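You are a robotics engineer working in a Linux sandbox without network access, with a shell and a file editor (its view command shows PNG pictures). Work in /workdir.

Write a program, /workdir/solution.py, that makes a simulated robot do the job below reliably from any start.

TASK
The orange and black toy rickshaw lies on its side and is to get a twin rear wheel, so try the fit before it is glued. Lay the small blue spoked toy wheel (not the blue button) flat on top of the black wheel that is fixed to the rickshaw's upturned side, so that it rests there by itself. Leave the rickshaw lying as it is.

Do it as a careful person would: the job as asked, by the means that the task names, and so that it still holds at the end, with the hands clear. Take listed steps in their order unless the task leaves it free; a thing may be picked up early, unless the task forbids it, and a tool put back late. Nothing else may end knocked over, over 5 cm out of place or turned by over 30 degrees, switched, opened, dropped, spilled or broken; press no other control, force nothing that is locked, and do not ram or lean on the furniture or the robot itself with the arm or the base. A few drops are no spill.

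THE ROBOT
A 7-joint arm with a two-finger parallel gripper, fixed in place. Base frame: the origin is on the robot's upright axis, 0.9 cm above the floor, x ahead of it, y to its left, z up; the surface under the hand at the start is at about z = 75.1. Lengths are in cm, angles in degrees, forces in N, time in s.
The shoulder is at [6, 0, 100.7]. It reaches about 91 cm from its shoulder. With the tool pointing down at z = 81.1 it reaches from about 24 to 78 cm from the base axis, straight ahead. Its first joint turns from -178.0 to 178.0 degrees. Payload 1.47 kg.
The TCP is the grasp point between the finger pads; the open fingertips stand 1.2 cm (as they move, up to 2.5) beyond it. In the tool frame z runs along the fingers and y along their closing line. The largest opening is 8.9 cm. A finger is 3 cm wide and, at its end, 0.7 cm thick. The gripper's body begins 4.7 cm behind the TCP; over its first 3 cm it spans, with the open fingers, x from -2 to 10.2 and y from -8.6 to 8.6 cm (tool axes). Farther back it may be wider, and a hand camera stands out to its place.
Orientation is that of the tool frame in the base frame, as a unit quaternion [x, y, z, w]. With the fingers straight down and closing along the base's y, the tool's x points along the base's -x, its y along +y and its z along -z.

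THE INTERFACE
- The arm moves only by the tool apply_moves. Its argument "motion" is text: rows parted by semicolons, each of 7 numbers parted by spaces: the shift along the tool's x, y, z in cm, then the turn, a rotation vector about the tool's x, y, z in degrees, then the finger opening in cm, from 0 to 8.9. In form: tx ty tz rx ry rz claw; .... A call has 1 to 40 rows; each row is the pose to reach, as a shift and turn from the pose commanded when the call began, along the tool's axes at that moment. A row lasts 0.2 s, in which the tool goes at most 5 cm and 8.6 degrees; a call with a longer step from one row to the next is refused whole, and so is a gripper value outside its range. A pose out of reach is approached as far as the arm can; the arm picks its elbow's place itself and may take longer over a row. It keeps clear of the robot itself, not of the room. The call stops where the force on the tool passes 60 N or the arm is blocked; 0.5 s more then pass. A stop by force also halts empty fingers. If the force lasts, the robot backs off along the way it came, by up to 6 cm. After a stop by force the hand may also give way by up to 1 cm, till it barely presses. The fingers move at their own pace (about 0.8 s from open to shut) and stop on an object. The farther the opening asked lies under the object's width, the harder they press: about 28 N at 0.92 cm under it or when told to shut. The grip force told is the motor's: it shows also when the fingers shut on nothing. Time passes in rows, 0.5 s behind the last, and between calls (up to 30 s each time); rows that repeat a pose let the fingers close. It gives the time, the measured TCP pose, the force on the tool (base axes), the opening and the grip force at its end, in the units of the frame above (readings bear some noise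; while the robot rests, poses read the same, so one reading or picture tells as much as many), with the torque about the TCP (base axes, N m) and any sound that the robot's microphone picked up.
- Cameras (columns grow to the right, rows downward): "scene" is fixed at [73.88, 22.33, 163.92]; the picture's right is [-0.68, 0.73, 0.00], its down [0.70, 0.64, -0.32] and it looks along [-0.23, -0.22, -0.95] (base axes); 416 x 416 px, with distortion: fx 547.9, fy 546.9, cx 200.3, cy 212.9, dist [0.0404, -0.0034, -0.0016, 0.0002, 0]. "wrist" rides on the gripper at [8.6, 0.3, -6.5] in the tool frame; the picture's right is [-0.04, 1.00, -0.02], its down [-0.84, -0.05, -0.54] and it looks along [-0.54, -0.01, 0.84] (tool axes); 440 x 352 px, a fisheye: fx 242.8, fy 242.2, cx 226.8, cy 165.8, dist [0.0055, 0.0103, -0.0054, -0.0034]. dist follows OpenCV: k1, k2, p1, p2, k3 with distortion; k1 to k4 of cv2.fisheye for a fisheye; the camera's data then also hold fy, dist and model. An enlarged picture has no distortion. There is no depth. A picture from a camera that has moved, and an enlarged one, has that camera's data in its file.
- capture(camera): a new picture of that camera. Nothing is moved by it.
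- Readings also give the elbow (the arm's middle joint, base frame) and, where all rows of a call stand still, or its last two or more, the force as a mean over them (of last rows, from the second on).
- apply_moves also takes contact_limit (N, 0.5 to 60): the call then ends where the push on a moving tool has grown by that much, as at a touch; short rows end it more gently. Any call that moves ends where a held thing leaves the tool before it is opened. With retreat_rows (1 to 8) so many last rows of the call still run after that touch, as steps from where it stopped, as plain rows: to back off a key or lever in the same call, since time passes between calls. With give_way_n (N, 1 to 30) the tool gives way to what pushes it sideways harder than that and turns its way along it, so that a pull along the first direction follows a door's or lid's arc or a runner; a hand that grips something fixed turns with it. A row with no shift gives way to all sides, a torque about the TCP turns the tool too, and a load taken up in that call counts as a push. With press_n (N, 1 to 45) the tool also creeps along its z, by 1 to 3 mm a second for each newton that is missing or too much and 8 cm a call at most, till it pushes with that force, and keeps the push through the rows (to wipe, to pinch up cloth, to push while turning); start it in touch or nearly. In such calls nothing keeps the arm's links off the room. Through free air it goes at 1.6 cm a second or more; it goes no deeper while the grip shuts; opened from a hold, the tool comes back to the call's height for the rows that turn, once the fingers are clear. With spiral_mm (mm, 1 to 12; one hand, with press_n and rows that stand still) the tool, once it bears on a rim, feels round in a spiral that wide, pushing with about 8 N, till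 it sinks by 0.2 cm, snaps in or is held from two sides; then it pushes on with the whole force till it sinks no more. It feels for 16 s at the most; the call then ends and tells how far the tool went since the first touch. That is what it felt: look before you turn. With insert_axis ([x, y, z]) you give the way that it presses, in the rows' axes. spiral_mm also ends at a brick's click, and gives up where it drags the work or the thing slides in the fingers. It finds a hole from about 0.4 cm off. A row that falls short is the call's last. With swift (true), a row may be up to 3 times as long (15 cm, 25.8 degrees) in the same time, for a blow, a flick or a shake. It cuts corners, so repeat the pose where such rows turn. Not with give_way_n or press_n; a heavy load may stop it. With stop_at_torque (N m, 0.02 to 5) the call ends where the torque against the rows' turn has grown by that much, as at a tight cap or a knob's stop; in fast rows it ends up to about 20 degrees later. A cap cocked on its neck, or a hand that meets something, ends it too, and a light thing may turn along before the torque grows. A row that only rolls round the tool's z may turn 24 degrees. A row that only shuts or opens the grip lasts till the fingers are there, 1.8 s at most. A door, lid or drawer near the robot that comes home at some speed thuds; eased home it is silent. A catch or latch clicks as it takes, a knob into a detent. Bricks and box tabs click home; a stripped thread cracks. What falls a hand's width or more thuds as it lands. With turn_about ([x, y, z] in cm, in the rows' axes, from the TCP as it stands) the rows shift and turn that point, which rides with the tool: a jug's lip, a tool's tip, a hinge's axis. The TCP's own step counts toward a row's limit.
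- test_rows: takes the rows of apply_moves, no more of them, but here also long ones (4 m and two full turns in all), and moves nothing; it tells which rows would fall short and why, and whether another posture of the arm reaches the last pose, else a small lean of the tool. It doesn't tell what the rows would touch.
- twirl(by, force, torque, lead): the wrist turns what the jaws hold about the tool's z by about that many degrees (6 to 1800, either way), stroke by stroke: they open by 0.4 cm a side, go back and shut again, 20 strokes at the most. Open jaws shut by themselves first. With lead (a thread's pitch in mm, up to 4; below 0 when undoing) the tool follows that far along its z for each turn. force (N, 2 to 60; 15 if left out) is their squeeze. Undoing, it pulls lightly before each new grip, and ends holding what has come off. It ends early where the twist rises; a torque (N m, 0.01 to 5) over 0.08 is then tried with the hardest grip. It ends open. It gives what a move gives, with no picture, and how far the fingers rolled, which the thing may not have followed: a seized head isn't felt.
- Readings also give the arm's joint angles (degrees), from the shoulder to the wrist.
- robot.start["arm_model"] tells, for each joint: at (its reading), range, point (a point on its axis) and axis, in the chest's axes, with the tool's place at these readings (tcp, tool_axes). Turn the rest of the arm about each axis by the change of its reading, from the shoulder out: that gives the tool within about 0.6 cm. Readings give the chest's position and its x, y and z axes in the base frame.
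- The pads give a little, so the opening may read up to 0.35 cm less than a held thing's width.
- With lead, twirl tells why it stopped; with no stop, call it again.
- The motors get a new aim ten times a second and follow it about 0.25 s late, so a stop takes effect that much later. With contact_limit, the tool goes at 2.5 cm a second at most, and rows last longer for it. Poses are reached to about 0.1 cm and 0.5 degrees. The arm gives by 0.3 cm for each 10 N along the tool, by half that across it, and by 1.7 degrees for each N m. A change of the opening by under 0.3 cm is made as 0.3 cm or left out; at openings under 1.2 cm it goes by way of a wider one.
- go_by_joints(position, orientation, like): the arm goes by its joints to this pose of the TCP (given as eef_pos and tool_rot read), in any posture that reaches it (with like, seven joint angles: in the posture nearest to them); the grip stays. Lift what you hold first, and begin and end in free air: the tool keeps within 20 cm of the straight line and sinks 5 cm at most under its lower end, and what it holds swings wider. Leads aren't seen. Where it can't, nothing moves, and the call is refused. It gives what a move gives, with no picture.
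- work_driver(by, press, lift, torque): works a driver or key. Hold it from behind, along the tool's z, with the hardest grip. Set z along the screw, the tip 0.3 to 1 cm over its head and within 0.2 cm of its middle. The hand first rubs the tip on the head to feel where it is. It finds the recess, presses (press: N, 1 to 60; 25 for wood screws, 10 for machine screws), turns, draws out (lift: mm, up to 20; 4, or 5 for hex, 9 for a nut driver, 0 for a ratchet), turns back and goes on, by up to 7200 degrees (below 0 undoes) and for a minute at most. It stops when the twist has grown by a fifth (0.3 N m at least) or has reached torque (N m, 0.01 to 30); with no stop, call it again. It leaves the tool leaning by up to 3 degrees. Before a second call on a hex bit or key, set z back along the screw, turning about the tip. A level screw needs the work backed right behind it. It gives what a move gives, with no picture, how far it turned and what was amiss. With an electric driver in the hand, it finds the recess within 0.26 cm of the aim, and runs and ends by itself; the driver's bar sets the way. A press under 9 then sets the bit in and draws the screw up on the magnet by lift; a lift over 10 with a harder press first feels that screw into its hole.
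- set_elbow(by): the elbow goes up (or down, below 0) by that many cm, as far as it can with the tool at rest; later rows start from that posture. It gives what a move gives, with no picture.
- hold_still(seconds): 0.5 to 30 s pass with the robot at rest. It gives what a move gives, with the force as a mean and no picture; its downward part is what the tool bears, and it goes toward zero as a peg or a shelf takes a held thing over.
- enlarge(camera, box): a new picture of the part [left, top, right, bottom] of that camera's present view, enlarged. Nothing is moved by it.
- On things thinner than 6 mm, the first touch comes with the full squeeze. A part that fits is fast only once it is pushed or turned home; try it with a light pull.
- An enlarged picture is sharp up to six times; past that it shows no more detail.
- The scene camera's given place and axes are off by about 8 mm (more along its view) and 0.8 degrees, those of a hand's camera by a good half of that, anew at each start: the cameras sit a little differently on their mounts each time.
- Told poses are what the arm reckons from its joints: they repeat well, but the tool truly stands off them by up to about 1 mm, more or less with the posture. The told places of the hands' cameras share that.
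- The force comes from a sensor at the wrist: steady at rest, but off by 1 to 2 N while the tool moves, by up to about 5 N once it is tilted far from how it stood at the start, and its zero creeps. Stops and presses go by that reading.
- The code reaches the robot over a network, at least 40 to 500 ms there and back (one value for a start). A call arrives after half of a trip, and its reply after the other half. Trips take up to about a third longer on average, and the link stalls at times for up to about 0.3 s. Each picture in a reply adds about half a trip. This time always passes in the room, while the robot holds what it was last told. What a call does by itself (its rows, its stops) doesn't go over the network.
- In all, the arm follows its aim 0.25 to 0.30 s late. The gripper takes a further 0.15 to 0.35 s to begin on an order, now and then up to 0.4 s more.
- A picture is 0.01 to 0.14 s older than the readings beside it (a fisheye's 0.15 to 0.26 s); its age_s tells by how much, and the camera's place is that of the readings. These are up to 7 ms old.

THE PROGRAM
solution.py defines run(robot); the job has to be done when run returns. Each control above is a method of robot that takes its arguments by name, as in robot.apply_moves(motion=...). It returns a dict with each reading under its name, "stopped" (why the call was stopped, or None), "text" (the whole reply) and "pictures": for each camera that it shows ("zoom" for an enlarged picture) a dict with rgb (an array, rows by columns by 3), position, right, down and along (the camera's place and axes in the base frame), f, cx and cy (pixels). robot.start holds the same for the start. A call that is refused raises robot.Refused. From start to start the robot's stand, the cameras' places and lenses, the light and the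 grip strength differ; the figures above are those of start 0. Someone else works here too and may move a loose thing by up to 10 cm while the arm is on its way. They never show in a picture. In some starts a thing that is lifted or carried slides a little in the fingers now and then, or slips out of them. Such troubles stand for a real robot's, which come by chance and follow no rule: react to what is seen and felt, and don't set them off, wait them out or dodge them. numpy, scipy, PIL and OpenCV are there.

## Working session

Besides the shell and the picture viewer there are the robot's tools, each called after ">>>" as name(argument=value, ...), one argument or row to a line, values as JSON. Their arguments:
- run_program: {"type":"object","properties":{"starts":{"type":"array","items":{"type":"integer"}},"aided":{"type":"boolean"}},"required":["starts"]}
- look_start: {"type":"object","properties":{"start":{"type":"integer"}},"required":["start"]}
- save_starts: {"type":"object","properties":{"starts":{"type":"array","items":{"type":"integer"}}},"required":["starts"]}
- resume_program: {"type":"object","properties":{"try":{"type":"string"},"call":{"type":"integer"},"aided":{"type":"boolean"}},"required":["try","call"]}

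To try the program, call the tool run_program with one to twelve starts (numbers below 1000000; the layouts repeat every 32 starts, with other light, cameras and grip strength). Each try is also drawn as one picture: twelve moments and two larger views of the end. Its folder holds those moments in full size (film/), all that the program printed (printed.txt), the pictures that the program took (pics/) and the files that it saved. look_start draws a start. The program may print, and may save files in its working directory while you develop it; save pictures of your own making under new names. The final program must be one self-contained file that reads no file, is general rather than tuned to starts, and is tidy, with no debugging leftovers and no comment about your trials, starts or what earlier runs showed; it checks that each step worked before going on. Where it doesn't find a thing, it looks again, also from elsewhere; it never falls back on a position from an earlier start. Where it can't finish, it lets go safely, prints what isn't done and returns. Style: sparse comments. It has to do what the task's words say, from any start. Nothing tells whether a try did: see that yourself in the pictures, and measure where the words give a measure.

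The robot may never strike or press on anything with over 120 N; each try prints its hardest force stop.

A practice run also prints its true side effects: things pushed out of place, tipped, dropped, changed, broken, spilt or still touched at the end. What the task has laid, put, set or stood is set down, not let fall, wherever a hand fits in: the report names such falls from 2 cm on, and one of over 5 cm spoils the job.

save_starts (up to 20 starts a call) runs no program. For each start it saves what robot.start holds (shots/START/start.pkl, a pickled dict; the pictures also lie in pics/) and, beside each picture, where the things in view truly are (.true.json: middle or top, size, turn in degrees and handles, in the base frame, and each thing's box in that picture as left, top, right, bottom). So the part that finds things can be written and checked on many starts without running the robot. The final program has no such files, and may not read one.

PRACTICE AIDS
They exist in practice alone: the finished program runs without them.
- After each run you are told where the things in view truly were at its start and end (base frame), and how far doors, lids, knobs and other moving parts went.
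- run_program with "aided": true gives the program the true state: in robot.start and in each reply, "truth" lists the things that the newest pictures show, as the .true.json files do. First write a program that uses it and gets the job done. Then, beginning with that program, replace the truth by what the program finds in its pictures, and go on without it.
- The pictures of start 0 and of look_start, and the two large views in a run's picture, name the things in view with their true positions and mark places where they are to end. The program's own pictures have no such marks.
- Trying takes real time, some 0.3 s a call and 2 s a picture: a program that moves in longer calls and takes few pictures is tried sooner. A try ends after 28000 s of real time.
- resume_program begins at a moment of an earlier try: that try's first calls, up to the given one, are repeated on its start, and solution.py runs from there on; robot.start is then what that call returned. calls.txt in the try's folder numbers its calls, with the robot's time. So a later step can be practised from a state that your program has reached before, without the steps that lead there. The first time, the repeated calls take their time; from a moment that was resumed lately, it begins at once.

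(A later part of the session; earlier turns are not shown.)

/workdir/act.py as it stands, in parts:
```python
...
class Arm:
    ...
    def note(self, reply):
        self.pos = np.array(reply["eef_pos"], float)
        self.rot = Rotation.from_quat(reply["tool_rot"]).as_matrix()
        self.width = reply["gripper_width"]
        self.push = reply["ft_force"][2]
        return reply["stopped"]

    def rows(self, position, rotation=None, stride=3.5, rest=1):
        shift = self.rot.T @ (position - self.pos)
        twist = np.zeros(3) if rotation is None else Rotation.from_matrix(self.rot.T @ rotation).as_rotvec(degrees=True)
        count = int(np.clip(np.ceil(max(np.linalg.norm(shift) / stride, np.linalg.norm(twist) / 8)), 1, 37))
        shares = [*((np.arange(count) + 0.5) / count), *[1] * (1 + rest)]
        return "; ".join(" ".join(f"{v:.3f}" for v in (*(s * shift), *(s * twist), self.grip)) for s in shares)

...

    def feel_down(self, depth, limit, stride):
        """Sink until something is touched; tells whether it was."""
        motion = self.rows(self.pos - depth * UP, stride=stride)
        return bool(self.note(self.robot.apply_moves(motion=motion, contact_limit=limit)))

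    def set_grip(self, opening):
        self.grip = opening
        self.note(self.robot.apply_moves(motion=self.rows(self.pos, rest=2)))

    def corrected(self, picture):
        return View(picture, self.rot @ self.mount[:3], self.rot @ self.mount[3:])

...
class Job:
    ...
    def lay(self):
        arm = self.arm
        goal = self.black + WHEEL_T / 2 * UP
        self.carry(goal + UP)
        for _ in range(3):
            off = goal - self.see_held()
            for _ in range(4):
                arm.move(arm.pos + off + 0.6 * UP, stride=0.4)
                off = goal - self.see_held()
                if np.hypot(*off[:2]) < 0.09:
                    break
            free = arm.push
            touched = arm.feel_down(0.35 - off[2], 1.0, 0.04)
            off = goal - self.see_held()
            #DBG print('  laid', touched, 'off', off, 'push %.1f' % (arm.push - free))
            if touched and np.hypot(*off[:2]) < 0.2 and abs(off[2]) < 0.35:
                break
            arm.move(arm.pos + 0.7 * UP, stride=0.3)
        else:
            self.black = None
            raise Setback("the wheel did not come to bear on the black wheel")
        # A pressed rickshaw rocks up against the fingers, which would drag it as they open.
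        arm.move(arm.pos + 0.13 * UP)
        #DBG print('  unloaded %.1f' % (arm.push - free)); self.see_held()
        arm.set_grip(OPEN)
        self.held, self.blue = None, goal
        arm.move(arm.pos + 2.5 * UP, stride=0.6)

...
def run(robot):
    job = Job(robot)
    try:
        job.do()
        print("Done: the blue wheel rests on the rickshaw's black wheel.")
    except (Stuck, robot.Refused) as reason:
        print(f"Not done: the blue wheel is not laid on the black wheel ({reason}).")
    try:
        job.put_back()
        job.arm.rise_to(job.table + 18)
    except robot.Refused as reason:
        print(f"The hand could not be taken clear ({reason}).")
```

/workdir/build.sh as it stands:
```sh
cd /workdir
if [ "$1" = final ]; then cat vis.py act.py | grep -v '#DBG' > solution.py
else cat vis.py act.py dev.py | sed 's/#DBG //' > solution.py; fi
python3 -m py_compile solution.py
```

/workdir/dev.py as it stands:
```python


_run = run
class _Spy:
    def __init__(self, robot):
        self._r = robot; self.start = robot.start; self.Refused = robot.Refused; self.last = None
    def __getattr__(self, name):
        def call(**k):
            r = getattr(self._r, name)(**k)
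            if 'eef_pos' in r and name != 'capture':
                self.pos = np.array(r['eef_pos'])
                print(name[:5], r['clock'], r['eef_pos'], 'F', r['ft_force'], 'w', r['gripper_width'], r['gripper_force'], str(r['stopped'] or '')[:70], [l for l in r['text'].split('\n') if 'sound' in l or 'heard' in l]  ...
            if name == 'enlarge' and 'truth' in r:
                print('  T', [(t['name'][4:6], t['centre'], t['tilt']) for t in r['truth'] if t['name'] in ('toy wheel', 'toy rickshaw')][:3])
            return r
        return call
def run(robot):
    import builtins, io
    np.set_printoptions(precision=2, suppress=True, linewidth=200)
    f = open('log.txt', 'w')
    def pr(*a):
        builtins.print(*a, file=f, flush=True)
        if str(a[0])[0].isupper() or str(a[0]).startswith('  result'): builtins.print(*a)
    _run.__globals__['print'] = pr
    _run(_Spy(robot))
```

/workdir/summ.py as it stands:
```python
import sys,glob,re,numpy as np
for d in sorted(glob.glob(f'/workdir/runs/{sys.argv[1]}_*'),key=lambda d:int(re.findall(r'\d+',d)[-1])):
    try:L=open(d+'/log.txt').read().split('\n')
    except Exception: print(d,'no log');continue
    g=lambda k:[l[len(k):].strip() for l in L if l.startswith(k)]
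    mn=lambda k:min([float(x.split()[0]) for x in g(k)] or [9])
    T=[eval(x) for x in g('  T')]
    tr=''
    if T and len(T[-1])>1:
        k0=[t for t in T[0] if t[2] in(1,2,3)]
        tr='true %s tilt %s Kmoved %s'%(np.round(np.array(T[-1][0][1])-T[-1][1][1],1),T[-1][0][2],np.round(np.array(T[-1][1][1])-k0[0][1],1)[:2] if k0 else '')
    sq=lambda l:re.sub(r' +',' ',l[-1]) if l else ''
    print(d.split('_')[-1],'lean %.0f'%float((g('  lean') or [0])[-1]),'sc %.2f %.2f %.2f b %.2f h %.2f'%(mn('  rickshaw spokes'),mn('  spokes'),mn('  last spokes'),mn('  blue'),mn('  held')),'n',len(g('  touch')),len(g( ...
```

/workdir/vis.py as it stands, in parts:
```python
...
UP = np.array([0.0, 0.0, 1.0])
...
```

```bash
cd /workdir && python3 summ.py 011; for s in 0 1 7; do grep -n -B9 -A7 "  laid" runs/011_start$s/log.txt | cut -c1-130 | grep -v held; echo; done; grep -n "stopped" runs/011_start3/calls.txt | head; tail -25 runs/011_start3/calls.txt | cut -c1-200
```

```text
start0 lean 15 sc 0.91 0.92 0.92 b 0.49 h 0.44 n 1 2 True off [-0.1 0.02 0.11] push 0.2 -0.1 true [0.1 0.1 0.5] tilt 2 Kmoved [0. 0.]
start1 lean 16 sc 0.87 0.90 0.92 b 0.69 h 0.62 n 1 1 True off [-0.05 -0.01 0.01] push 1.1 0.0 true [0.1 0.  0.5] tilt 2 Kmoved [ 0.  -0.1]
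start3 lean 4 sc 0.82 0.88 0.88 b 0.55 h 0.57 n 1 1 True off [-0.04 0.04 -0.22] push 0.4 0.4 true [0.4 0.  0.5] tilt 2 Kmoved [0. 0.]
start7 lean 7 sc 0.84 0.92 0.86 b 0.64 h 0.59 n 1 1 True off [ 0.01 -0. 0.07] push 0.5 0.1 true [0.  0.1 0.5] tilt 1 Kmoved [0. 0.]
48-apply 47.6 [82.38, 10.14, 84.06] F [0.0, 0.8, -0.1] w 1.71 24.3  
49-  T [('wh', [82.0, 10.1, 81.3], 0), ('wh', [82.0, 10.0, 79.9], 2), ('ri', [85.1, 12.7, 77.6], 90)]
51-apply 49.0 [82.47, 10.06, 83.85] F [0.1, 0.9, -0.1] w 1.71 24.4  
52-  T [('wh', [82.1, 10.0, 81.1], 0), ('wh', [82.0, 10.0, 79.9], 2), ('ri', [85.1, 12.7, 77.6], 90)]
54-apply 54.4 [82.46, 10.03, 83.2] F [0.0, 0.7, 0.7] w 1.71 23.6 stopped in row 23: the force on the tool changed by as much as wa
55-  T [('wh', [82.1, 10.0, 80.4], 0), ('wh', [82.0, 10.0, 79.9], 0), ('ri', [85.0, 12.7, 77.7], 90)]
57:  laid True off [-0.22 -0.02  0.17] push 0.8
58-apply 56.2 [82.48, 10.06, 83.88] F [-0.1, 0.7, -0.2] w 1.71 24.4  
59-  T [('wh', [82.1, 10.0, 81.1], 0), ('wh', [82.0, 9.9, 79.9], 2), ('ri', [85.0, 12.7, 77.6], 90)]
61-apply 57.6 [82.49, 10.05, 83.9] F [-0.1, 0.7, -0.1] w 1.71 23.9  
62-  T [('wh', [82.2, 10.0, 81.1], 0), ('wh', [82.0, 9.9, 79.9], 2), ('ri', [85.0, 12.7, 77.6], 90)]
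64-apply 62.9 [82.51, 10.08, 83.16] F [0.1, 0.7, 0.1] w 1.71 24.4 stopped in row 23: the force on the tool changed by as much as w
65-  T [('wh', [82.2, 10.0, 80.4], 0), ('wh', [82.0, 10.0, 79.9], 0), ('ri', [85.0, 12.7, 77.7], 90)]
67:  laid True off [-0.1   0.02  0.11] push 0.2
68-apply 64.4 [82.43, 10.14, 83.24] F [0.1, 0.7, -0.2] w 1.71 24.2  
69-  unloaded -0.1
70-  T [('wh', [82.1, 10.1, 80.5], 0), ('wh', [82.0, 10.0, 79.9], 2), ('ri', [85.0, 12.7, 77.6], 90)]
72-apply 66.6 [82.44, 10.14, 83.25] F [0.2, 0.7, -0.3] w 2.73 0.0  
73-apply 68.6 [82.39, 10.08, 85.78] F [0.0, 0.9, -0.4] w 2.73 0.1  
74-apply 70.7 [75.45, 9.2, 85.34] F [0.0, 0.7, -0.1] w 2.73 0.0  

48-apply 46.6 [82.11, 11.65, 85.75] F [0.0, -0.1, -0.1] w 1.73 24.9  
49-  T [('wh', [81.8, 11.6, 83.2], 1), ('wh', [81.8, 11.7, 81.7], 2), ('ri', [84.8, 14.4, 79.4], 90)]
51-apply 47.9 [82.22, 11.69, 85.42] F [0.0, -0.1, -0.1] w 1.73 23.7  
52-  T [('wh', [81.9, 11.6, 82.9], 1), ('wh', [81.8, 11.7, 81.7], 2), ('ri', [84.8, 14.4, 79.4], 90)]
54-apply 53.0 [82.23, 11.7, 84.78] F [-0.1, -0.2, 1.0] w 1.73 24.5 stopped in row 22: the force on the tool changed by as much as 
55-  T [('wh', [81.9, 11.6, 82.2], 1), ('wh', [81.9, 11.7, 81.7], 0), ('ri', [84.9, 14.4, 79.5], 90)]
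57:  laid True off [-0.05 -0.01  0.01] push 1.1
58-apply 54.3 [82.21, 11.69, 84.85] F [0.2, -0.1, -0.1] w 1.73 24.7  
59-  unloaded 0.0
60-  T [('wh', [81.8, 11.6, 82.3], 1), ('wh', [81.8, 11.6, 81.7], 2), ('ri', [84.8, 14.4, 79.4], 90)]
62-apply 56.2 [82.22, 11.69, 84.86] F [0.1, -0.1, -0.1] w 2.71 0.0  
63-apply 58.2 [82.2, 11.72, 87.39] F [0.1, 0.1, -0.1] w 2.71 0.0  
64-apply 60.2 [75.39, 10.62, 87.03] F [0.0, -0.2, 0.0] w 2.71 0.1  

50-apply 64.8 [16.53, -73.98, 84.16] F [0.1, -0.2, -0.1] w 1.68 25.1  
51-  T [('wh', [16.5, -73.3, 81.6], 0), ('wh', [16.5, -73.3, 80.1], 2), ('ri', [19.2, -76.3, 77.8], 90)]
53-apply 66.9 [16.53, -73.94, 83.78] F [-0.2, -0.2, -0.1] w 1.68 25.0  
54-  T [('wh', [16.5, -73.3, 81.2], 0), ('wh', [16.5, -73.3, 80.1], 2), ('ri', [19.2, -76.3, 77.8], 90)]
56-apply 72.2 [16.55, -73.93, 83.17] F [0.0, -0.2, 0.4] w 1.68 25.1 stopped in row 19: the force on the tool changed by as much as
57-  T [('wh', [16.5, -73.3, 80.6], 0), ('wh', [16.5, -73.3, 80.1], 0), ('ri', [19.2, -76.3, 77.8], 90)]
59:  laid True off [ 0.01 -0.    0.07] push 0.5
60-apply 74.3 [16.54, -73.95, 83.3] F [0.0, -0.1, 0.0] w 1.68 24.8  
61-  unloaded 0.1
62-  T [('wh', [16.5, -73.3, 80.7], 0), ('wh', [16.5, -73.3, 80.1], 2), ('ri', [19.2, -76.3, 77.8], 90)]
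64-apply 77.0 [16.54, -73.95, 83.3] F [0.1, -0.1, 0.0] w 2.73 0.0  
65-apply 79.3 [16.52, -73.9, 85.78] F [-0.1, -0.1, -0.2] w 2.73 0.0  
66-apply 81.6 [15.55, -67.11, 85.34] F [-0.1, 0.0, -0.5] w 2.73 0.0  

30 40.2 s apply_moves
31 40.4 s enlarge
32 45.8 s apply_moves
33 48.1 s apply_moves
34 49.5 s apply_moves
35 49.7 s enlarge
36 52.1 s apply_moves
37 52.3 s enlarge
38 53.8 s apply_moves
39 54.0 s enlarge
40 57.5 s apply_moves
41 57.7 s enlarge
42 59.2 s apply_moves
43 59.4 s enlarge
44 61.4 s apply_moves
45 63.5 s apply_moves
46 65.6 s apply_moves
47 66.9 s apply_moves
48 67.2 s enlarge
49 68.6 s apply_moves
50 70.3 s apply_moves
51 70.5 s enlarge
52 72.4 s apply_moves
53 72.6 s enlarge
54 74.2 s apply_moves
```

```bash
cd /workdir && python3 - <<'E'
s=open('act.py').read()
old=s[s.index("    def feel_down(self"):s.index("    def set_grip(self")]
new='''    def feel_down(self, depth, limit, stride):
        """Sink until something is touched; tells whether it was. Noise can stop the hand, so a touch must repeat."""
        bottom, last = self.pos - depth * UP, np.inf
        while self.note(self.robot.apply_moves(motion=self.rows(bottom, stride=stride), contact_limit=limit)):
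            if last - self.pos[2] < 0.1:
                return True
            last = self.pos[2]
            bottom[2] = min(bottom[2], last - 0.3)
        return False

'''
s=s.replace(old,new)
s=s.replace("touched = arm.feel_down(0.35 - off[2], 1.0, 0.04)","touched = arm.feel_down(0.45 - off[2], 1.5, 0.04)")
s=s.replace("""    except robot.Refused as reason:
        print(f"The hand""","""    except (Stuck, robot.Refused) as reason:
        print(f"The hand""")
open('act.py','w').write(s)
E
sh build.sh
```

```text
(no output)
```

>>> run_program(
  starts=[3,4,5,6,8,9,10,11],
  aided=true,
)

```text
start 3: the program ran to its end; ended at 80 s after 56 calls; force stops 0; side effects: none; picture: runs/012_start3/film.png
truly, at the start (base frame, cm): toy wheel middle [46.7, 10.6, 75.7], turned -87.0 degrees; toy wheel middle [76.9, 9.6, 80.2], turned -77.0 degrees; toy wheel middle [69.5, 0.8, 75.7], turned -87.0 degrees; toy wheel middle [70.6, 2.5, 75.7], turned -62.0 degrees; toy wheel middle [71.8, 0.8, 75.7], turned -38.0 degrees; newspaper middle [75.8, 10.2, 75.5], its own corners [[63.5, 27.1, 77.7], [61.6, -6.8, 76.0], [89.0, -7.6, 75.4], [90.0, 27.3, 75.8]], 100% lying open; red paint jar middle [70.1, -9.9, 77.3], turned -115.0 degrees; toy rickshaw middle [80.1, 12.1, 77.9], turned 0.0 degrees; yellow paint jar middle [69.5, -13.0, 77.3], turned -147.0 degrees; orange paint jar middle [73.5, -9.2, 77.3], turned -122.0 degrees; glue gun trigger middle [62.1, -19.0, 77.5], slid to -0.0 (shut 0.0, open 1.4); blue paint jar middle [72.7, -12.3, 77.3], turned -157.0 degrees; glue gun middle [63.6, -17.3, 77.6], turned 10.0 degrees; green paint jar middle [75.7, -11.5, 77.3], turned -149.0 degrees; yellow paint jar cap middle [77.4, -8.5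, 76.1], turned -87.0 degrees; glue gun stand middle [70.0, -18.9, 78.4], turned to 0.0 degrees (shut 0.0, open 80.0)
truly, at the end (base frame, cm): toy wheel middle [77.0, 9.7, 80.7], turned -93.0 degrees; toy wheel middle [76.9, 9.6, 80.2], turned -77.0 degrees; toy wheel middle [70.6, 2.4, 75.7], turned -62.0 degrees; toy wheel middle [71.8, 0.8, 75.7], turned -38.0 degrees; toy rickshaw middle [80.1, 12.1, 77.9], turned 0.0 degrees; toy wheel middle [69.5, 0.8, 75.7], turned -87.0 degrees; newspaper middle [75.8, 10.2, 75.5], its own corners [[63.4, 27.1, 77.7], [61.6, -6.8, 76.0], [89.0, -7.6, 75.4], [90.0, 27.3, 75.8]], 100% lying open; orange paint jar middle [73.5, -9.2, 77.3], turned -122.0 degrees; red paint jar middle [70.1, -9.9, 77.3], turned -115.0 degrees; yellow paint jar cap middle [77.4, -8.5, 76.0], turned -88.0 degrees; green paint jar middle [75.7, -11.5, 77.3], turned -149.0 degrees; blue paint jar middle [72.7, -12.3, 77.3], turned -157.0 degrees; orange paint jar cap middle [80.0, -10.1, 76.0], turned -87.0 degrees; yellow paint jar middle [69.5, -13.0, 77.3], turned -147.0 degrees; blue paint jar cap middle [83.2, -11.1, 76.0], turned -87.0 degrees; green paint jar cap middle [80.6, -13.2, 76.0], turned -87.0 degrees
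truly, parts that move: glue gun trigger slides from 0 (shut) to 14 (open) mm: -0 at the start, -0 to -0 on the way, -0 at the end; glue gun stand turns from 0 (shut) to 80 (open) degrees: 0 at the start, 0 to 0 on the way, 0 at the end
  result [0.07 0.12 0.05] alike 1.00
Done: the blue wheel rests on the rickshaw's black wheel.

start 4: the program ran to its end; ended at 82 s after 56 calls; force stops 0; side effects: none; picture: runs/012_start4/film.png
truly, at the start (base frame, cm): toy wheel middle [44.0, 12.3, 76.3], turned -88.0 degrees; toy wheel middle [74.2, 11.2, 80.8], turned -78.0 degrees; glue gun trigger middle [59.4, -17.3, 78.1], slid to -0.0 (shut 0.0, open 1.4); glue gun middle [60.8, -15.7, 78.3], turned 10.0 degrees; glue gun stand middle [67.3, -17.3, 79.0], turned to 0.0 degrees (shut 0.0, open 80.0); yellow paint jar middle [66.8, -11.4, 77.9], turned -148.0 degrees; red paint jar middle [67.4, -8.3, 77.9], turned -116.0 degrees; blue paint jar middle [70.0, -10.7, 77.9], turned -158.0 degrees; clay saucer middle [69.5, -19.2, 76.7], turned -88.0 degrees; orange paint jar middle [70.7, -7.6, 77.9], turned -123.0 degrees; green paint jar middle [73.0, -9.9, 77.9], turned -150.0 degrees; toy wheel middle [66.8, 2.4, 76.3], turned -88.0 degrees; rear axle middle [55.9, -37.0, 77.2], turned to 0.0 degrees (shut 0.0, open 360.0); red paint jar cap middle [75.0, -13.6, 76.7], turned -88.0 degrees; toy wheel middle [69.1, 2.4, 76.3], turned -38.0 degrees; yellow paint jar cap middle [74.6, -7.0, 76.7], turned -88.0 degrees
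truly, at the end (base frame, cm): toy wheel middle [74.1, 11.3, 81.3], turned -89.0 degrees; toy wheel middle [74.2, 11.3, 80.8], turned -78.0 degrees; toy wheel middle [68.0, 4.1, 76.3], turned -63.0 degrees; toy wheel middle [69.1, 2.4, 76.3], turned -38.0 degrees; toy wheel middle [66.9, 2.4, 76.3], turned -88.0 degrees; toy rickshaw middle [77.4, 13.8, 78.6], turned 0.0 degrees; newspaper middle [73.1, 11.8, 76.1], its own corners [[60.9, 28.7, 78.3], [58.9, -5.2, 76.7], [86.3, -6.1, 76.1], [87.4, 28.8, 76.5]], 100% lying open; orange paint jar middle [70.7, -7.6, 77.9], turned -123.0 degrees; red paint jar middle [67.4, -8.3, 77.9], turned -116.0 degrees; yellow paint jar cap middle [74.7, -7.0, 76.7], turned -88.0 degrees; green paint jar middle [73.0, -9.9, 77.9], turned -150.0 degrees; blue paint jar middle [70.0, -10.7, 77.9], turned -158.0 degrees; yellow paint jar middle [66.8, -11.4, 77.9], turned -148.0 degrees; orange paint jar cap middle [77.3, -8.6, 76.7], turned -88.0 degrees; blue paint jar cap middle [80.4, -9.6, 76.7], turned -88.0 degrees; green paint jar cap middle [77.9, -11.6, 76.7], turned -88.0 degrees
truly, parts that move: glue gun trigger slides from 0 (shut) to 14 (open) mm: -0 at the start, -0 to -0 on the way, -0 at the end; glue gun stand turns from 0 (shut) to 80 (open) degrees: 0 at the start, 0 to 0 on the way, 0 at the end; rear axle turns from 0 (shut) to 360 (open) degrees: 0 at the start, 0 to 0 on the way, 0 at the end
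  result [-0.09  0.15  0.03] alike 1.00
Done: the blue wheel rests on the rickshaw's black wheel.

start 5: the program ran to its end; ended at 117 s after 91 calls; force stops 0; side effects: none; picture: runs/012_start5/film.png
truly, at the start (base frame, cm): toy wheel middle [46.1, 7.1, 75.5], turned -92.0 degrees; toy wheel middle [76.2, 3.5, 80.0], turned -82.0 degrees; sponge middle [52.8, 39.2, 76.8]; toy wheel middle [68.1, -4.6, 75.5], turned -92.0 degrees; toy wheel middle [69.3, -3.1, 75.5], turned -67.0 degrees; toy wheel middle [70.4, -4.8, 75.5], turned -42.0 degrees; wooden plaque middle [66.8, 42.0, 75.8], turned -91.0 degrees
truly, at the end (base frame, cm): toy wheel middle [76.2, 3.6, 80.5], turned -97.0 degrees; toy wheel middle [76.2, 3.7, 80.0], turned -85.0 degrees; toy wheel middle [69.0, -2.5, 75.5], turned -70.0 degrees; toy wheel middle [69.9, -4.3, 75.5], turned -45.0 degrees; toy wheel middle [67.6, -4.0, 75.5], turned -95.0 degrees; toy rickshaw middle [79.7, 5.7, 77.7], turned -8.0 degrees; newspaper middle [75.1, 4.5, 75.3], its own corners [[65.4, 23.0, 77.5], [58.7, -10.4, 75.8], [85.7, -15.1, 75.2], [91.7, 19.3, 75.6]], 100% lying open; orange paint jar middle [71.1, -14.9, 77.1], turned -127.0 degrees; red paint jar middle [67.8, -15.3, 77.1], turned -120.0 degrees; yellow paint jar cap middle [74.5, -14.5, 75.9], turned -75.0 degrees; green paint jar middle [73.2, -17.4, 77.1], turned -154.0 degrees; blue paint jar middle [70.1, -18.0, 77.1], turned -162.0 degrees; orange paint jar cap middle [77.6, -16.4, 75.8], turned -92.0 degrees; yellow paint jar middle [66.9, -18.4, 77.1], turned -152.0 degrees; blue paint jar cap middle [80.6, -17.7, 75.8], turned -92.0 degrees; green paint jar cap middle [77.9, -19.5, 75.8], turned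 -92.0 degrees
truly, parts that move: glue gun trigger slides from 0 (shut) to 14 (open) mm: -0 at the start, -0 to -0 on the way, -0 at the end; glue gun stand turns from 0 (shut) to 80 (open) degrees: 0 at the start, 0 to 0 on the way, 0 at the end
Trying again: the wheel has left the fingers.
Trying again: the wheel has left the fingers.
  result [ 0.11  0.   -0.01] alike 0.99
Done: the blue wheel rests on the rickshaw's black wheel.

start 6: the program ran to its end; ended at 80 s after 56 calls; force stops 0; side effects: none; picture: runs/012_start6/film.png
truly, at the start (base frame, cm): toy wheel middle [44.5, 7.6, 77.2], turned -88.0 degrees; toy wheel middle [74.7, 6.1, 81.7], turned -78.0 degrees; sponge middle [49.2, 39.3, 78.6]; wooden plaque middle [60.6, 44.3, 77.5], turned -80.0 degrees; sanding block middle [49.2, 59.4, 78.4], turned -65.0 degrees
truly, at the end (base frame, cm): toy wheel middle [74.7, 6.1, 82.2], turned -94.0 degrees; toy wheel middle [74.7, 6.1, 81.7], turned -78.0 degrees; toy wheel middle [68.3, -1.0, 77.2], turned -63.0 degrees; toy wheel middle [69.4, -2.7, 77.2], turned -39.0 degrees; toy rickshaw middle [78.0, 8.6, 79.5], turned -1.0 degrees; newspaper middle [73.6, 6.7, 77.0], its own corners [[61.6, 23.8, 79.2], [59.1, -10.1, 77.6], [86.5, -11.4, 77.0], [88.1, 23.5, 77.4]], 100% lying open; orange paint jar middle [70.9, -12.7, 78.8], turned -123.0 degrees; red paint jar middle [67.5, -13.3, 78.8], turned -116.0 degrees; yellow paint jar cap middle [74.8, -12.1, 77.6], turned -89.0 degrees; green paint jar middle [73.1, -15.0, 78.8], turned -150.0 degrees; blue paint jar middle [70.1, -15.8, 78.8], turned -158.0 degrees; yellow paint jar middle [66.8, -16.4, 78.8], turned -148.0 degrees; orange paint jar cap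 middle [77.4, -13.7, 77.6], turned -88.0 degrees; blue paint jar cap middle [80.5, -14.8, 77.6], turned -88.0 degrees; green paint jar cap middle [77.9, -16.8, 77.6], turned -88.0 degrees; red paint jar cap middle [75.0, -18.8, 77.6], turned -88.0 degrees
truly, parts that move: glue gun trigger slides from 0 (shut) to 14 (open) mm: -0 at the start, -0 to -0 on the way, -0 at the end; glue gun stand turns from 0 (shut) to 80 (open) degrees: 0 at the start, 0 to 0 on the way, 0 at the end
  result [-0.    0.09 -0.1 ] alike 0.99
Done: the blue wheel rests on the rickshaw's black wheel.

start 8: the program ran to its end; ended at 76 s after 56 calls; force stops 0; side effects: none; picture: runs/012_start8/film.png
truly, at the start (base frame, cm): toy wheel middle [48.2, 7.7, 75.6], turned -95.0 degrees; toy wheel middle [78.1, 2.8, 80.1], turned -85.0 degrees; sponge middle [53.9, 40.0, 77.0]
truly, at the end (base frame, cm): toy wheel middle [78.1, 2.9, 80.7], turned -102.0 degrees; toy wheel middle [78.0, 2.9, 80.1], turned -85.0 degrees; toy wheel middle [70.9, -3.5, 75.7], turned -70.0 degrees; toy wheel middle [71.9, -5.3, 75.7], turned -45.0 degrees; toy wheel middle [69.6, -5.0, 75.7], turned -95.0 degrees; toy rickshaw middle [81.5, 4.9, 77.9], turned -7.0 degrees; newspaper middle [77.0, 3.6, 75.4], its own corners [[67.0, 21.9, 77.7], [60.7, -11.5, 76.0], [87.9, -15.8, 75.4], [93.3, 18.6, 75.8]], 100% lying open; orange paint jar middle [72.2, -15.4, 77.3], turned -130.0 degrees; red paint jar middle [68.8, -15.6, 77.3], turned -123.0 degrees; yellow paint jar cap middle [76.2, -15.2, 76.0], turned -95.0 degrees; green paint jar middle [74.2, -17.9, 77.3], turned -157.0 degrees; blue paint jar middle [71.1, -18.4, 77.3], turned -165.0 degrees; orange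 paint jar cap middle [78.6, -17.2, 76.0], turned -95.0 degrees; yellow paint jar middle [67.8, -18.7, 77.3], turned -155.0 degrees; blue paint jar cap middle [81.6, -18.6, 76.0], turned -95.0 degrees; green paint jar cap middle [78.8, -20.2, 76.0], turned -95.0 degrees
truly, parts that move: glue gun trigger slides from 0 (shut) to 14 (open) mm: -0 at the start, -0 to -0 on the way, -0 at the end; glue gun stand turns from 0 (shut) to 80 (open) degrees: 0 at the start, 0 to 0 on the way, 0 at the end
  result [0.   0.12 0.04] alike 1.00
Done: the blue wheel rests on the rickshaw's black wheel.

start 9: the program ran to its end; ended at 443 s after 511 calls; force stops 0; side effects: none; picture: runs/012_start9/film.png
truly, at the start (base frame, cm): toy wheel middle [6.5, -43.1, 76.0], turned -175.0 degrees; toy wheel middle [6.6, -73.4, 80.5], turned -165.0 degrees; toy wheel middle [-0.8, -67.4, 76.0], turned -150.0 degrees; toy wheel middle [-2.5, -66.4, 76.0], turned -175.0 degrees; toy wheel middle [-2.4, -68.7, 76.0], turned -125.0 degrees; newspaper middle [7.2, -72.2, 75.8], its own corners [[23.6, -59.3, 78.0], [-10.4, -58.7, 76.4], [-10.1, -86.2, 75.8], [24.8, -85.8, 76.2]], 100% lying open; toy rickshaw middle [9.3, -76.5, 78.3], turned -88.0 degrees; red paint jar middle [-13.1, -67.4, 77.6], turned 157.0 degrees; orange paint jar middle [-12.3, -70.7, 77.6], turned 150.0 degrees; yellow paint jar middle [-16.3, -66.8, 77.6], turned 125.0 degrees; blue paint jar middle [-15.5, -70.0, 77.6], turned 115.0 degrees; yellow paint jar cap middle [-11.5, -74.5, 76.4], turned -175.0 degrees; green paint jar middle [-14.5, -73.0, 77.6], turned 123.0 degrees; glue gun trigger middle [-22.5, -59.7, 77.8], slid to -0.0 (shut 0.0, open 1.4); sponge middle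 [43.2, -40.5, 77.4]; wooden plaque middle [43.1, -59.5, 76.3], turned 159.0 degrees
truly, at the end (base frame, cm): toy wheel middle [6.6, -73.6, 81.0], turned -173.0 degrees; toy wheel middle [6.6, -73.4, 80.5], turned -166.0 degrees; toy rickshaw middle [9.3, -76.5, 78.2], turned -88.0 degrees; newspaper middle [7.2, -72.2, 75.8], its own corners [[23.6, -59.3, 78.0], [-10.4, -58.7, 76.4], [-10.1, -86.2, 75.8], [24.8, -85.8, 76.2]], 100% lying open; toy wheel middle [-0.8, -67.4, 76.0], turned -150.0 degrees; toy wheel middle [-2.4, -68.7, 76.0], turned -125.0 degrees; toy wheel middle [-2.5, -66.4, 76.0], turned -175.0 degrees; yellow paint jar cap middle [-11.5, -74.5, 76.4], turned -175.0 degrees; orange paint jar middle [-12.3, -70.7, 77.6], turned 150.0 degrees; hot glue stick middle [4.0, -91.0, 76.7], turned -171.0 degrees; red paint jar middle [-13.1, -67.4, 77.6], turned 157.0 degrees; orange paint jar cap middle [-13.0, -77.2, 76.4], turned -175.0 degrees; green paint jar middle [-14.5, -73.0, 77.6], turned 123.0 degrees; hot glue stick middle [4.0, -93.4, 76.7], turned -174.0 degrees; pink paint jar cap middle [15.4, -93.4, 79.3], turned -169.0 degrees; blue paint jar middle [-15.5, -70.0, 77.6], turned 115.0 degrees
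truly, parts that move: glue gun trigger slides from 0 (shut) to 14 (open) mm: -0 at the start, -0 to -0 on the way, -0 at the end; glue gun stand turns from 0 (shut) to 80 (open) degrees: 0 at the start, 0 to 0 on the way, 0 at the end; rear axle turns from 0 (shut) to 360 (open) degrees: 0 at the start, 0 to 0 on the way, 0 at the end; front axle turns from 0 (shut) to 360 (open) degrees: 0 at the start, 0 to 0 on the way, 0 at the end; steel box lid turns from 0 (shut) to 105 (open) degrees: -0 at the start, -0 to -0 on the way, -0 at the end
Trying again: the wheel has left the fingers.
Trying again: the blue wheel is no longer where it was seen.
Trying again: the blue wheel is no longer where it was seen.
Trying again: the blue wheel is no longer where it was seen.
Trying again: the blue wheel is no longer where it was seen.
Trying again: the blue wheel is no longer where it was seen.
Trying again: the blue wheel is no longer where it was seen.
Trying again: the blue wheel is no longer where it was seen.
Trying again: the blue wheel is no longer where it was seen.
Trying again: the blue wheel is no longer where it was seen.
Not done: the blue wheel is not laid on the black wheel (too many tries failed).

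start 10: the program ran to its end; ended at 83 s after 56 calls; force stops 0; side effects: none; picture: runs/012_start10/film.png
truly, at the start (base frame, cm): toy wheel middle [47.8, 10.5, 75.8], turned -86.0 degrees; toy wheel middle [78.1, 10.1, 80.3], turned -76.0 degrees; sponge middle [47.4, 47.1, 77.2]; wooden plaque middle [61.3, 44.3, 76.1], turned -114.0 degrees
truly, at the end (base frame, cm): toy wheel middle [77.9, 10.2, 80.8], turned -91.0 degrees; toy wheel middle [78.0, 10.2, 80.3], turned -76.0 degrees; toy wheel middle [72.0, 2.9, 75.8], turned -61.0 degrees; toy rickshaw middle [81.2, 12.8, 78.0], turned 2.0 degrees; toy wheel middle [73.2, 1.2, 75.8], turned -36.0 degrees; toy wheel middle [70.9, 1.2, 75.8], turned -86.0 degrees; newspaper middle [76.9, 10.7, 75.6], its own corners [[64.3, 27.4, 77.8], [63.1, -6.6, 76.2], [90.6, -6.8, 75.5], [90.8, 28.1, 76.0]], 100% lying open; orange paint jar middle [75.0, -8.8, 77.4], turned -121.0 degrees; red paint jar middle [71.7, -9.5, 77.4], turned -114.0 degrees; yellow paint jar cap middle [78.9, -8.0, 76.2], turned -87.0 degrees; green paint jar middle [77.3, -11.0, 77.4], turned -148.0 degrees; blue paint jar middle [74.3, -11.9, 77.4], turned -156.0 degrees; orange paint jar cap middle [81.6, -9.5, 76.2], turned -86.0 degrees; yellow paint jar middle [71.1, -12.6, 77.4], turned -146.0 degrees; blue paint jar cap middle [84.8, -10.5, 76.2], turned -86.0 degrees; green paint jar cap middle [82.2, -12.5, 76.2], turned -86.0 degrees
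truly, parts that move: glue gun trigger slides from 0 (shut) to 14 (open) mm: -0 at the start, -0 to -0 on the way, -0 at the end; glue gun stand turns from 0 (shut) to 80 (open) degrees: 0 at the start, 0 to 0 on the way, 0 at the end
  result [-0.13  0.05 -0.02] alike 1.00
Done: the blue wheel rests on the rickshaw's black wheel.

start 11: the program ran to its end; ended at 75 s after 56 calls; force stops 0; side effects: none; picture: runs/012_start11/film.png
truly, at the start (base frame, cm): toy wheel middle [45.1, 4.6, 76.4], turned -89.0 degrees; toy wheel middle [75.3, 2.6, 80.9], turned -79.0 degrees; glue gun middle [61.1, -23.8, 78.4], turned 8.0 degrees; glue gun trigger middle [59.6, -25.5, 78.2], slid to -0.0 (shut 0.0, open 1.4); glue gun stand middle [67.5, -25.6, 79.1], turned to 0.0 degrees (shut 0.0, open 80.0); rear axle middle [55.5, -45.0, 77.3], turned to 0.0 degrees (shut 0.0, open 360.0); yellow paint jar middle [67.1, -19.8, 78.0], turned -149.0 degrees; toy truck middle [56.3, -48.5, 78.6], turned -77.0 degrees; clay saucer middle [69.6, -27.7, 76.8], turned -89.0 degrees; red paint jar middle [67.9, -16.7, 78.0], turned -117.0 degrees; blue paint jar middle [70.4, -19.2, 78.0], turned -159.0 degrees; front axle middle [57.0, -51.6, 77.3], turned to 0.0 degrees (shut 0.0, open 360.0); glue gun cord middle [56.1, -52.2, 76.8]; orange paint jar middle [71.2, -16.1, 78.0], turned -124.0 degrees; green paint jar middle [73.4, -18.4, 78.0], turned -151.0 degrees; red paint jar cap middle [75.3, -22.2, 76.8], turned -89.0 degrees
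truly, at the end (base frame, cm): toy wheel middle [75.4, 2.5, 81.4], turned -97.0 degrees; toy wheel middle [75.2, 2.5, 80.9], turned -81.0 degrees; toy wheel middle [68.8, -4.4, 76.4], turned -64.0 degrees; toy rickshaw middle [78.5, 4.8, 78.7], turned -3.0 degrees; toy wheel middle [69.9, -6.1, 76.4], turned -39.0 degrees; newspaper middle [74.2, 3.2, 76.2], its own corners [[62.4, 20.5, 78.4], [59.4, -13.3, 76.7], [86.8, -15.0, 76.2], [89.0, 19.8, 76.6]], 100% lying open; orange paint jar middle [71.2, -16.1, 78.0], turned -124.0 degrees; red paint jar middle [67.9, -16.7, 78.0], turned -117.0 degrees; yellow paint jar cap middle [75.2, -15.6, 76.8], turned -89.0 degrees; green paint jar middle [73.4, -18.4, 78.0], turned -151.0 degrees; blue paint jar middle [70.4, -19.2, 78.0], turned -159.0 degrees; orange paint jar cap middle [77.7, -17.3, 76.8], turned -89.0 degrees; yellow paint jar middle [67.1, -19.8, 78.0], turned -149.0 degrees; blue paint jar cap middle [80.9, -18.4, 76.8], turned -89.0 degrees; green paint jar cap middle [78.2, -20.3, 76.8], turned -89.0 degrees; red paint jar cap middle [75.3, -22.2, 76.8], turned -89.0 degrees
truly, parts that move: glue gun trigger slides from 0 (shut) to 14 (open) mm: -0 at the start, -0 to -0 on the way, -0 at the end; glue gun stand turns from 0 (shut) to 80 (open) degrees: 0 at the start, 0 to 0 on the way, 0 at the end; rear axle turns from 0 (shut) to 360 (open) degrees: 0 at the start, 0 to 0 on the way, 0 at the end; front axle turns from 0 (shut) to 360 (open) degrees: 0 at the start, 0 to 0 on the way, 0 at the end
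  result [ 0.07 -0.05  0.03] alike 0.98
Done: the blue wheel rests on the rickshaw's black wheel.
```

```bash
cd /workdir && python3 summ.py 012; echo; grep -n -B16 -A22 "left the fingers" runs/012_start9/log.txt | cut -c1-140
```

```text
start3 lean 4 sc 0.83 0.88 0.88 b 0.59 h 0.47 n 1 1 True off [-0.07 -0.02 0.19] push 0.7 -0.2 true [0.1 0.1 0.5] tilt 2 Kmoved [0. 0.]
start4 lean 4 sc 0.83 0.88 0.88 b 0.57 h 0.47 n 1 1 True off [-0.07 -0.02 0.14] push 1.6 0.3 true [-0.1  0.   0.5] tilt 1 Kmoved [0.  0.1]
start5 lean 4 sc 0.83 0.89 0.86 b 0.63 h 0.41 n 3 1 True off [-0.07 0.04 0.16] push 0.9 0.2 true [ 0.  -0.1  0.5] tilt 2 Kmoved [0.  0.2]
start6 lean 4 sc 0.83 0.88 0.88 b 0.62 h 0.53 n 1 1 True off [-0. 0.01 0.28] push 1.0 0.0 true [0.  0.  0.5] tilt 1 Kmoved [0. 0.]
start8 lean 4 sc 0.87 0.89 0.86 b 0.61 h 0.48 n 1 1 True off [ 0.05 -0.01 0.15] push 0.8 -0.2 true [0.1 0.  0.6] tilt 2 Kmoved [-0.1  0.1]
start9 lean 9 sc 0.81 0.90 0.91 b 0.02 h 0.78 n 1 0   true [ 0.  -0.2  0.5] tilt 2 Kmoved [0. 0.]
start10 lean 4 sc 0.90 0.90 0.86 b 0.54 h 0.46 n 1 1 True off [ 0.05 -0.01 0.19] push 1.3 -0.5 true [-0.1  0.   0.5] tilt 1 Kmoved [-0.1  0.1]
start11 lean 4 sc 0.87 0.90 0.88 b 0.65 h 0.44 n 1 1 True off [0.03 0.08 0.04] push 1.3 0.5 true [0.2 0.  0.5] tilt 2 Kmoved [-0.1 -0.1]

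36-  T [('wh', [6.5, -43.1, 76.0], 0), ('wh', [6.6, -73.4, 80.5], 2), ('wh', [-2.5, -66.4, 76.0], 0)]
37-  blue 0.79 [  6.44 -43.13  75.39]
38-  touch True off [ 0.04 -0.09 -0.5 ]
39-  mount [ 0.22  0.04 -0.71] [-0.01 -0.07  0.12] scale 1.015 [  6.44 -43.13  75.95] worst 1.78
40-  seat off [ 0.03 -0.05  0.01]
41-apply 40.9 [6.4, -43.67, 78.42] F [-0.3, 0.0, 1.1] w 1.72 20.2  
42-apply 42.6 [6.46, -43.74, 79.63] F [-0.3, 0.3, 0.0] w 1.72 20.5  
43-  T [('wh', [6.4, -43.2, 77.2], 0), ('wh', [6.6, -73.4, 80.5], 2), ('wh', [-2.5, -66.4, 76.0], 0)]
44-  held 0.78 [-0.78  0.04  2.36] level [0.03 0.03 0.  ]
45-apply 48.1 [6.49, -66.88, 79.52] F [-0.3, 0.1, 0.3] w 1.72 21.0  
46-apply 50.4 [6.42, -66.96, 84.8] F [-0.1, 0.1, 0.1] w 1.72 20.3  
47-apply 51.8 [6.66, -66.83, 84.68] F [0.1, 0.0, 0.3] w 1.72 20.6  
48-  T [('wh', [6.7, -66.3, 82.1], 0), ('wh', [6.6, -73.4, 80.5], 2), ('ri', [9.3, -76.5, 78.3], 90)]
49-  last spokes 0.91 [  6.63 -73.36  80.7 ] before [  6.59 -73.39  80.7 ]
50-apply 54.6 [6.65, -73.97, 84.5] F [-0.2, 0.3, 0.2] w 0.79 0.1 stopped in row 8: the held thing left the tool; the commanded pose is  
51-hold_ 57.3 [6.65, -73.96, 84.5] F [-0.2, 0.2, 0.1] w 0.79 0.1  
52:Trying again: the wheel has left the fingers.
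53-  lean 6.734940341939847
54-apply 60.4 [6.63, -73.94, 89.66] F [-0.3, 0.0, -0.1] w 8.89 0.1  
55-go_by 63.6 [6.47, -49.93, 101.72] F [-0.8, 0.5, 0.1] w 8.89 0.1  
56-apply 66.5 [6.97, -68.18, 97.04] F [-0.6, 0.6, 0.2] w 8.89 0.0  
57-go_by 69.2 [35.02, -40.68, 101.7] F [-0.6, 0.2, 0.4] w 8.89 0.1  
58-go_by 72.5 [-22.37, -41.2, 101.69] F [-0.7, 0.8, -0.2] w 8.89 0.1  
59-apply 77.6 [-12.25, -77.37, 86.51] F [-0.5, 1.0, 0.2] w 8.89 0.1  
60-  T [('wh', [6.6, -73.6, 81.0], 2), ('wh', [6.6, -73.4, 80.5], 2), ('wh', [-2.4, -68.7, 76.0], 0)]
61-  inspect blue 0.94 spokes 0.06 [-13.98 -80.45  79.69]
62-apply 81.3 [12.38, -66.95, 87.47] F [-0.5, 0.3, 0.5] w 8.89 0.1  
63-  T [('wh', [6.6, -73.6, 81.0], 2), ('wh', [6.6, -73.4, 80.5], 2), ('ri', [9.3, -76.5, 78.2], 90)]
64-  inspect blue 0.05 spokes 0.03 [  8.87 -71.23  75.91]
65-apply 85.0 [-13.03, -77.52, 86.56] F [-0.7, 0.9, 0.3] w 8.89 0.1  
66-  T [('wh', [6.6, -73.6, 81.0], 2), ('wh', [6.6, -73.4, 80.5], 2), ('wh', [-2.4, -68.7, 76.0], 0)]
67-  inspect blue 0.94 spokes 0.11 [-14.02 -80.43  79.61]
68-apply 87.0 [-12.93, -77.54, 89.69] F [-0.7, 0.9, 0.2] w 8.89 0.0  
69-go_by 89.5 [6.4, -49.92, 101.66] F [-0.7, 0.9, 0.2] w 8.89 0.2  
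70-apply 92.8 [8.27, -71.11, 87.2] F [-0.5, 0.7, 0.7] w 8.89 0.1  
71-  T [('wh', [6.6, -73.6, 81.0], 2), ('wh', [6.6, -73.4, 80.5], 2), ('ri', [9.3, -76.5, 78.2], 90)]
72-  inspect blue 0.87 spokes 0.63 [  6.31 -73.09  77.22]
73-apply 100.1 [5.63, -73.15, 84.58] F [0.0, 0.3, 0.1] w 2.64 0.0  
74-  T [('wh', [6.6, -73.6, 81.0], 2), ('wh', [6.6, -73.4, 80.5], 2), ('ri', [9.3, -76.5, 78.2], 90)]
```

```bash
cd /workdir && n=$(grep -n "seat off" runs/012_start5/log.txt | head -1 | cut -d: -f1); tail -n +$n runs/012_start5/log.txt | sed -E "s/, \('(wh|ri)', \[[^]]*\], [0-9]+\)\]/]/; s/stopped in row.*/STOP/" | cut -c1-110 | head -75
```

```text
  seat off [-0.03  0.07  0.  ]
apply 35.0 [46.39, 7.24, 77.84] F [-0.1, -0.1, 0.8] w 1.73 17.0  
apply 36.6 [46.37, 7.23, 79.0] F [0.1, -0.1, -0.1] w 1.73 16.7  
  T [('wh', [46.1, 7.2, 76.7], 0), ('wh', [76.2, 3.5, 80.0], 2)]
  held 0.69 [-0.39 -0.01  2.27] level [-0.06  0.   -0.  ]
apply 40.3 [63.93, 4.29, 79.12] F [-0.1, -0.3, -0.1] w 0.77 0.0 STOP
hold_ 42.9 [63.88, 4.31, 79.11] F [-0.5, -0.2, 0.0] w 0.77 0.0  
Trying again: the wheel has left the fingers.
  lean 4.0
apply 45.0 [63.98, 4.27, 85.15] F [-0.5, 0.0, 0.1] w 0.77 0.1  
apply 46.7 [55.73, 2.84, 87.01] F [-0.3, -0.3, 0.2] w 0.77 0.1  
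  T [('wh', [61.6, 4.5, 75.5], 0), ('wh', [76.2, 3.5, 80.0], 2)]
  inspect blue 0.92 spokes 0.91 [61.56  4.52 75.46]
apply 48.6 [61.82, 4.58, 84.05] F [-0.7, -0.4, 0.0] w 2.69 0.0  
  T [('wh', [61.6, 4.5, 75.5], 0), ('wh', [76.2, 3.5, 80.0], 2)]
  blue 0.91 [61.57  4.51 75.5 ]
apply 50.0 [61.81, 4.56, 84.05] F [-0.4, 0.1, -0.1] w 2.69 0.2  
apply 57.4 [61.81, 4.58, 77.83] F [0.2, -0.2, 0.6] w 2.69 0.1 STOP
apply 58.6 [61.82, 4.59, 77.83] F [-0.2, -0.1, 0.3] w 2.69 0.1 STOP
  T [('wh', [61.6, 4.5, 75.5], 0), ('wh', [76.2, 3.5, 80.0], 2)]
  blue 0.82 [61.61  4.47 75.52]
  touch True off [-0.05 -0.12 -0.01]
  seat off [-0.06  0.11  0.01]
apply 61.0 [61.82, 4.57, 77.86] F [0.1, 0.0, -0.3] w 1.68 17.6  
apply 62.6 [61.8, 4.58, 79.08] F [-0.3, 0.4, -0.1] w 0.8 0.1 STOP
hold_ 65.1 [61.8, 4.58, 79.08] F [-0.2, 0.0, -0.3] w 0.8 0.0  
Trying again: the wheel has left the fingers.
  lean 4.0
apply 67.3 [61.81, 4.57, 85.18] F [-0.4, -0.1, -0.2] w 0.8 0.0  
apply 68.9 [55.72, 3.31, 87.05] F [-0.3, -0.6, 0.4] w 0.8 0.1  
  T [('wh', [61.4, 4.6, 75.5], 1), ('wh', [76.2, 3.6, 80.0], 2)]
  inspect blue 0.92 spokes 0.92 [61.43  4.56 75.45]
apply 70.9 [61.71, 4.6, 83.9] F [-0.1, -0.2, 0.0] w 2.69 0.1  
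  T [('wh', [61.4, 4.6, 75.5], 1), ('wh', [76.2, 3.6, 80.0], 2)]
  blue 0.91 [61.45  4.61 75.47]
apply 72.2 [61.7, 4.59, 83.93] F [-0.2, -0.1, 0.2] w 2.69 0.1  
apply 79.7 [61.7, 4.61, 77.87] F [-0.2, 0.2, 0.6] w 2.69 0.1 STOP
apply 80.9 [61.71, 4.6, 77.87] F [0.2, 0.0, 0.4] w 2.69 0.1 STOP
  T [('wh', [61.5, 4.6, 75.5], 0), ('wh', [76.2, 3.6, 80.0], 2)]
  blue 0.78 [61.5   4.59 75.5 ]
  touch True off [-0.03 -0.   -0.05]
  seat off [-0.04  0.    0.05]
apply 83.1 [61.69, 4.6, 77.89] F [-0.4, 0.2, 0.1] w 1.73 19.3  
apply 84.7 [61.66, 4.57, 79.01] F [-0.2, 0.1, 0.1] w 1.73 19.1  
  T [('wh', [61.5, 4.6, 76.7], 0), ('wh', [76.2, 3.7, 80.0], 2)]
  held 0.71 [-0.29 -0.02  2.29] level [-0.02 -0.01 -0.  ]
apply 87.1 [61.7, 4.66, 84.2] F [0.0, -0.4, -0.2] w 1.73 19.6  
apply 89.5 [69.78, 3.22, 84.05] F [-0.3, -0.1, 0.0] w 1.73 19.6  
  T [('wh', [69.6, 3.2, 81.7], 1), ('wh', [76.2, 3.7, 80.0], 2)]
  last spokes 0.86 [76.1   3.66 80.18] before [76.2   3.54 80.18]
apply 92.0 [76.39, 3.66, 84.0] F [0.1, -0.2, 0.5] w 1.73 19.9  
  T [('wh', [76.2, 3.7, 81.6], 1), ('wh', [76.2, 3.7, 80.0], 2)]
  held 0.49 [-0.31 -0.03  2.35] level [ 0.02 -0.02  0.  ]
apply 93.5 [76.28, 3.69, 83.46] F [-0.1, -0.2, -0.1] w 1.73 19.9  
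  T [('wh', [76.1, 3.7, 81.1], 1), ('wh', [76.2, 3.7, 80.0], 2)]
  held 0.41 [-0.3  -0.02  2.28] level [-0.04 -0.   -0.  ]
apply 94.9 [76.35, 3.73, 83.47] F [-0.2, -0.1, -0.1] w 1.73 19.3  
  T [('wh', [76.2, 3.8, 81.1], 1), ('wh', [76.2, 3.7, 80.0], 2)]
  held 0.47 [-0.3  -0.02  2.3 ] level [-0.01 -0.   -0.  ]
apply 100.0 [76.37, 3.75, 82.82] F [0.0, -0.1, 0.5] w 1.73 19.7 STOP
apply 101.5 [76.39, 3.74, 82.83] F [-0.4, -0.2, 0.8] w 1.73 19.4 STOP
  T [('wh', [76.2, 3.8, 80.5], 1), ('wh', [76.2, 3.7, 80.0], 1)]
  held 0.44 [-0.35  0.1   2.45] level [0.08 0.1  0.01]
  laid True off [-0.07  0.04  0.16] push 0.9
apply 102.8 [76.39, 3.65, 82.9] F [-0.3, -0.3, 0.1] w 1.73 19.5  
  unloaded 0.2
  T [('wh', [76.2, 3.7, 80.6], 1), ('wh', [76.2, 3.7, 80.0], 2)]
  held 0.47 [-0.44  0.08  2.55] level [0.09 0.07 0.01]
apply 104.8 [76.4, 3.65, 82.91] F [-0.3, 0.1, 0.0] w 2.72 0.0  
apply 106.8 [76.36, 3.64, 85.42] F [0.0, -0.1, -0.5] w 2.72 0.0  
apply 108.8 [69.76, 3.25, 85.12] F [-0.2, -0.1, 0.2] w 2.72 0.1  
apply 110.2 [69.82, 3.19, 83.97] F [0.1, -0.4, -0.4] w 2.72 0.0  
  T [('wh', [76.2, 3.6, 80.5], 2), ('wh', [76.2, 3.7, 80.0], 2)]
  blue 0.63 [76.21  3.61 80.51]
apply 111.6 [69.81, 3.2, 85.26] F [-0.1, 0.1, -0.3] w 2.72 0.1  
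```

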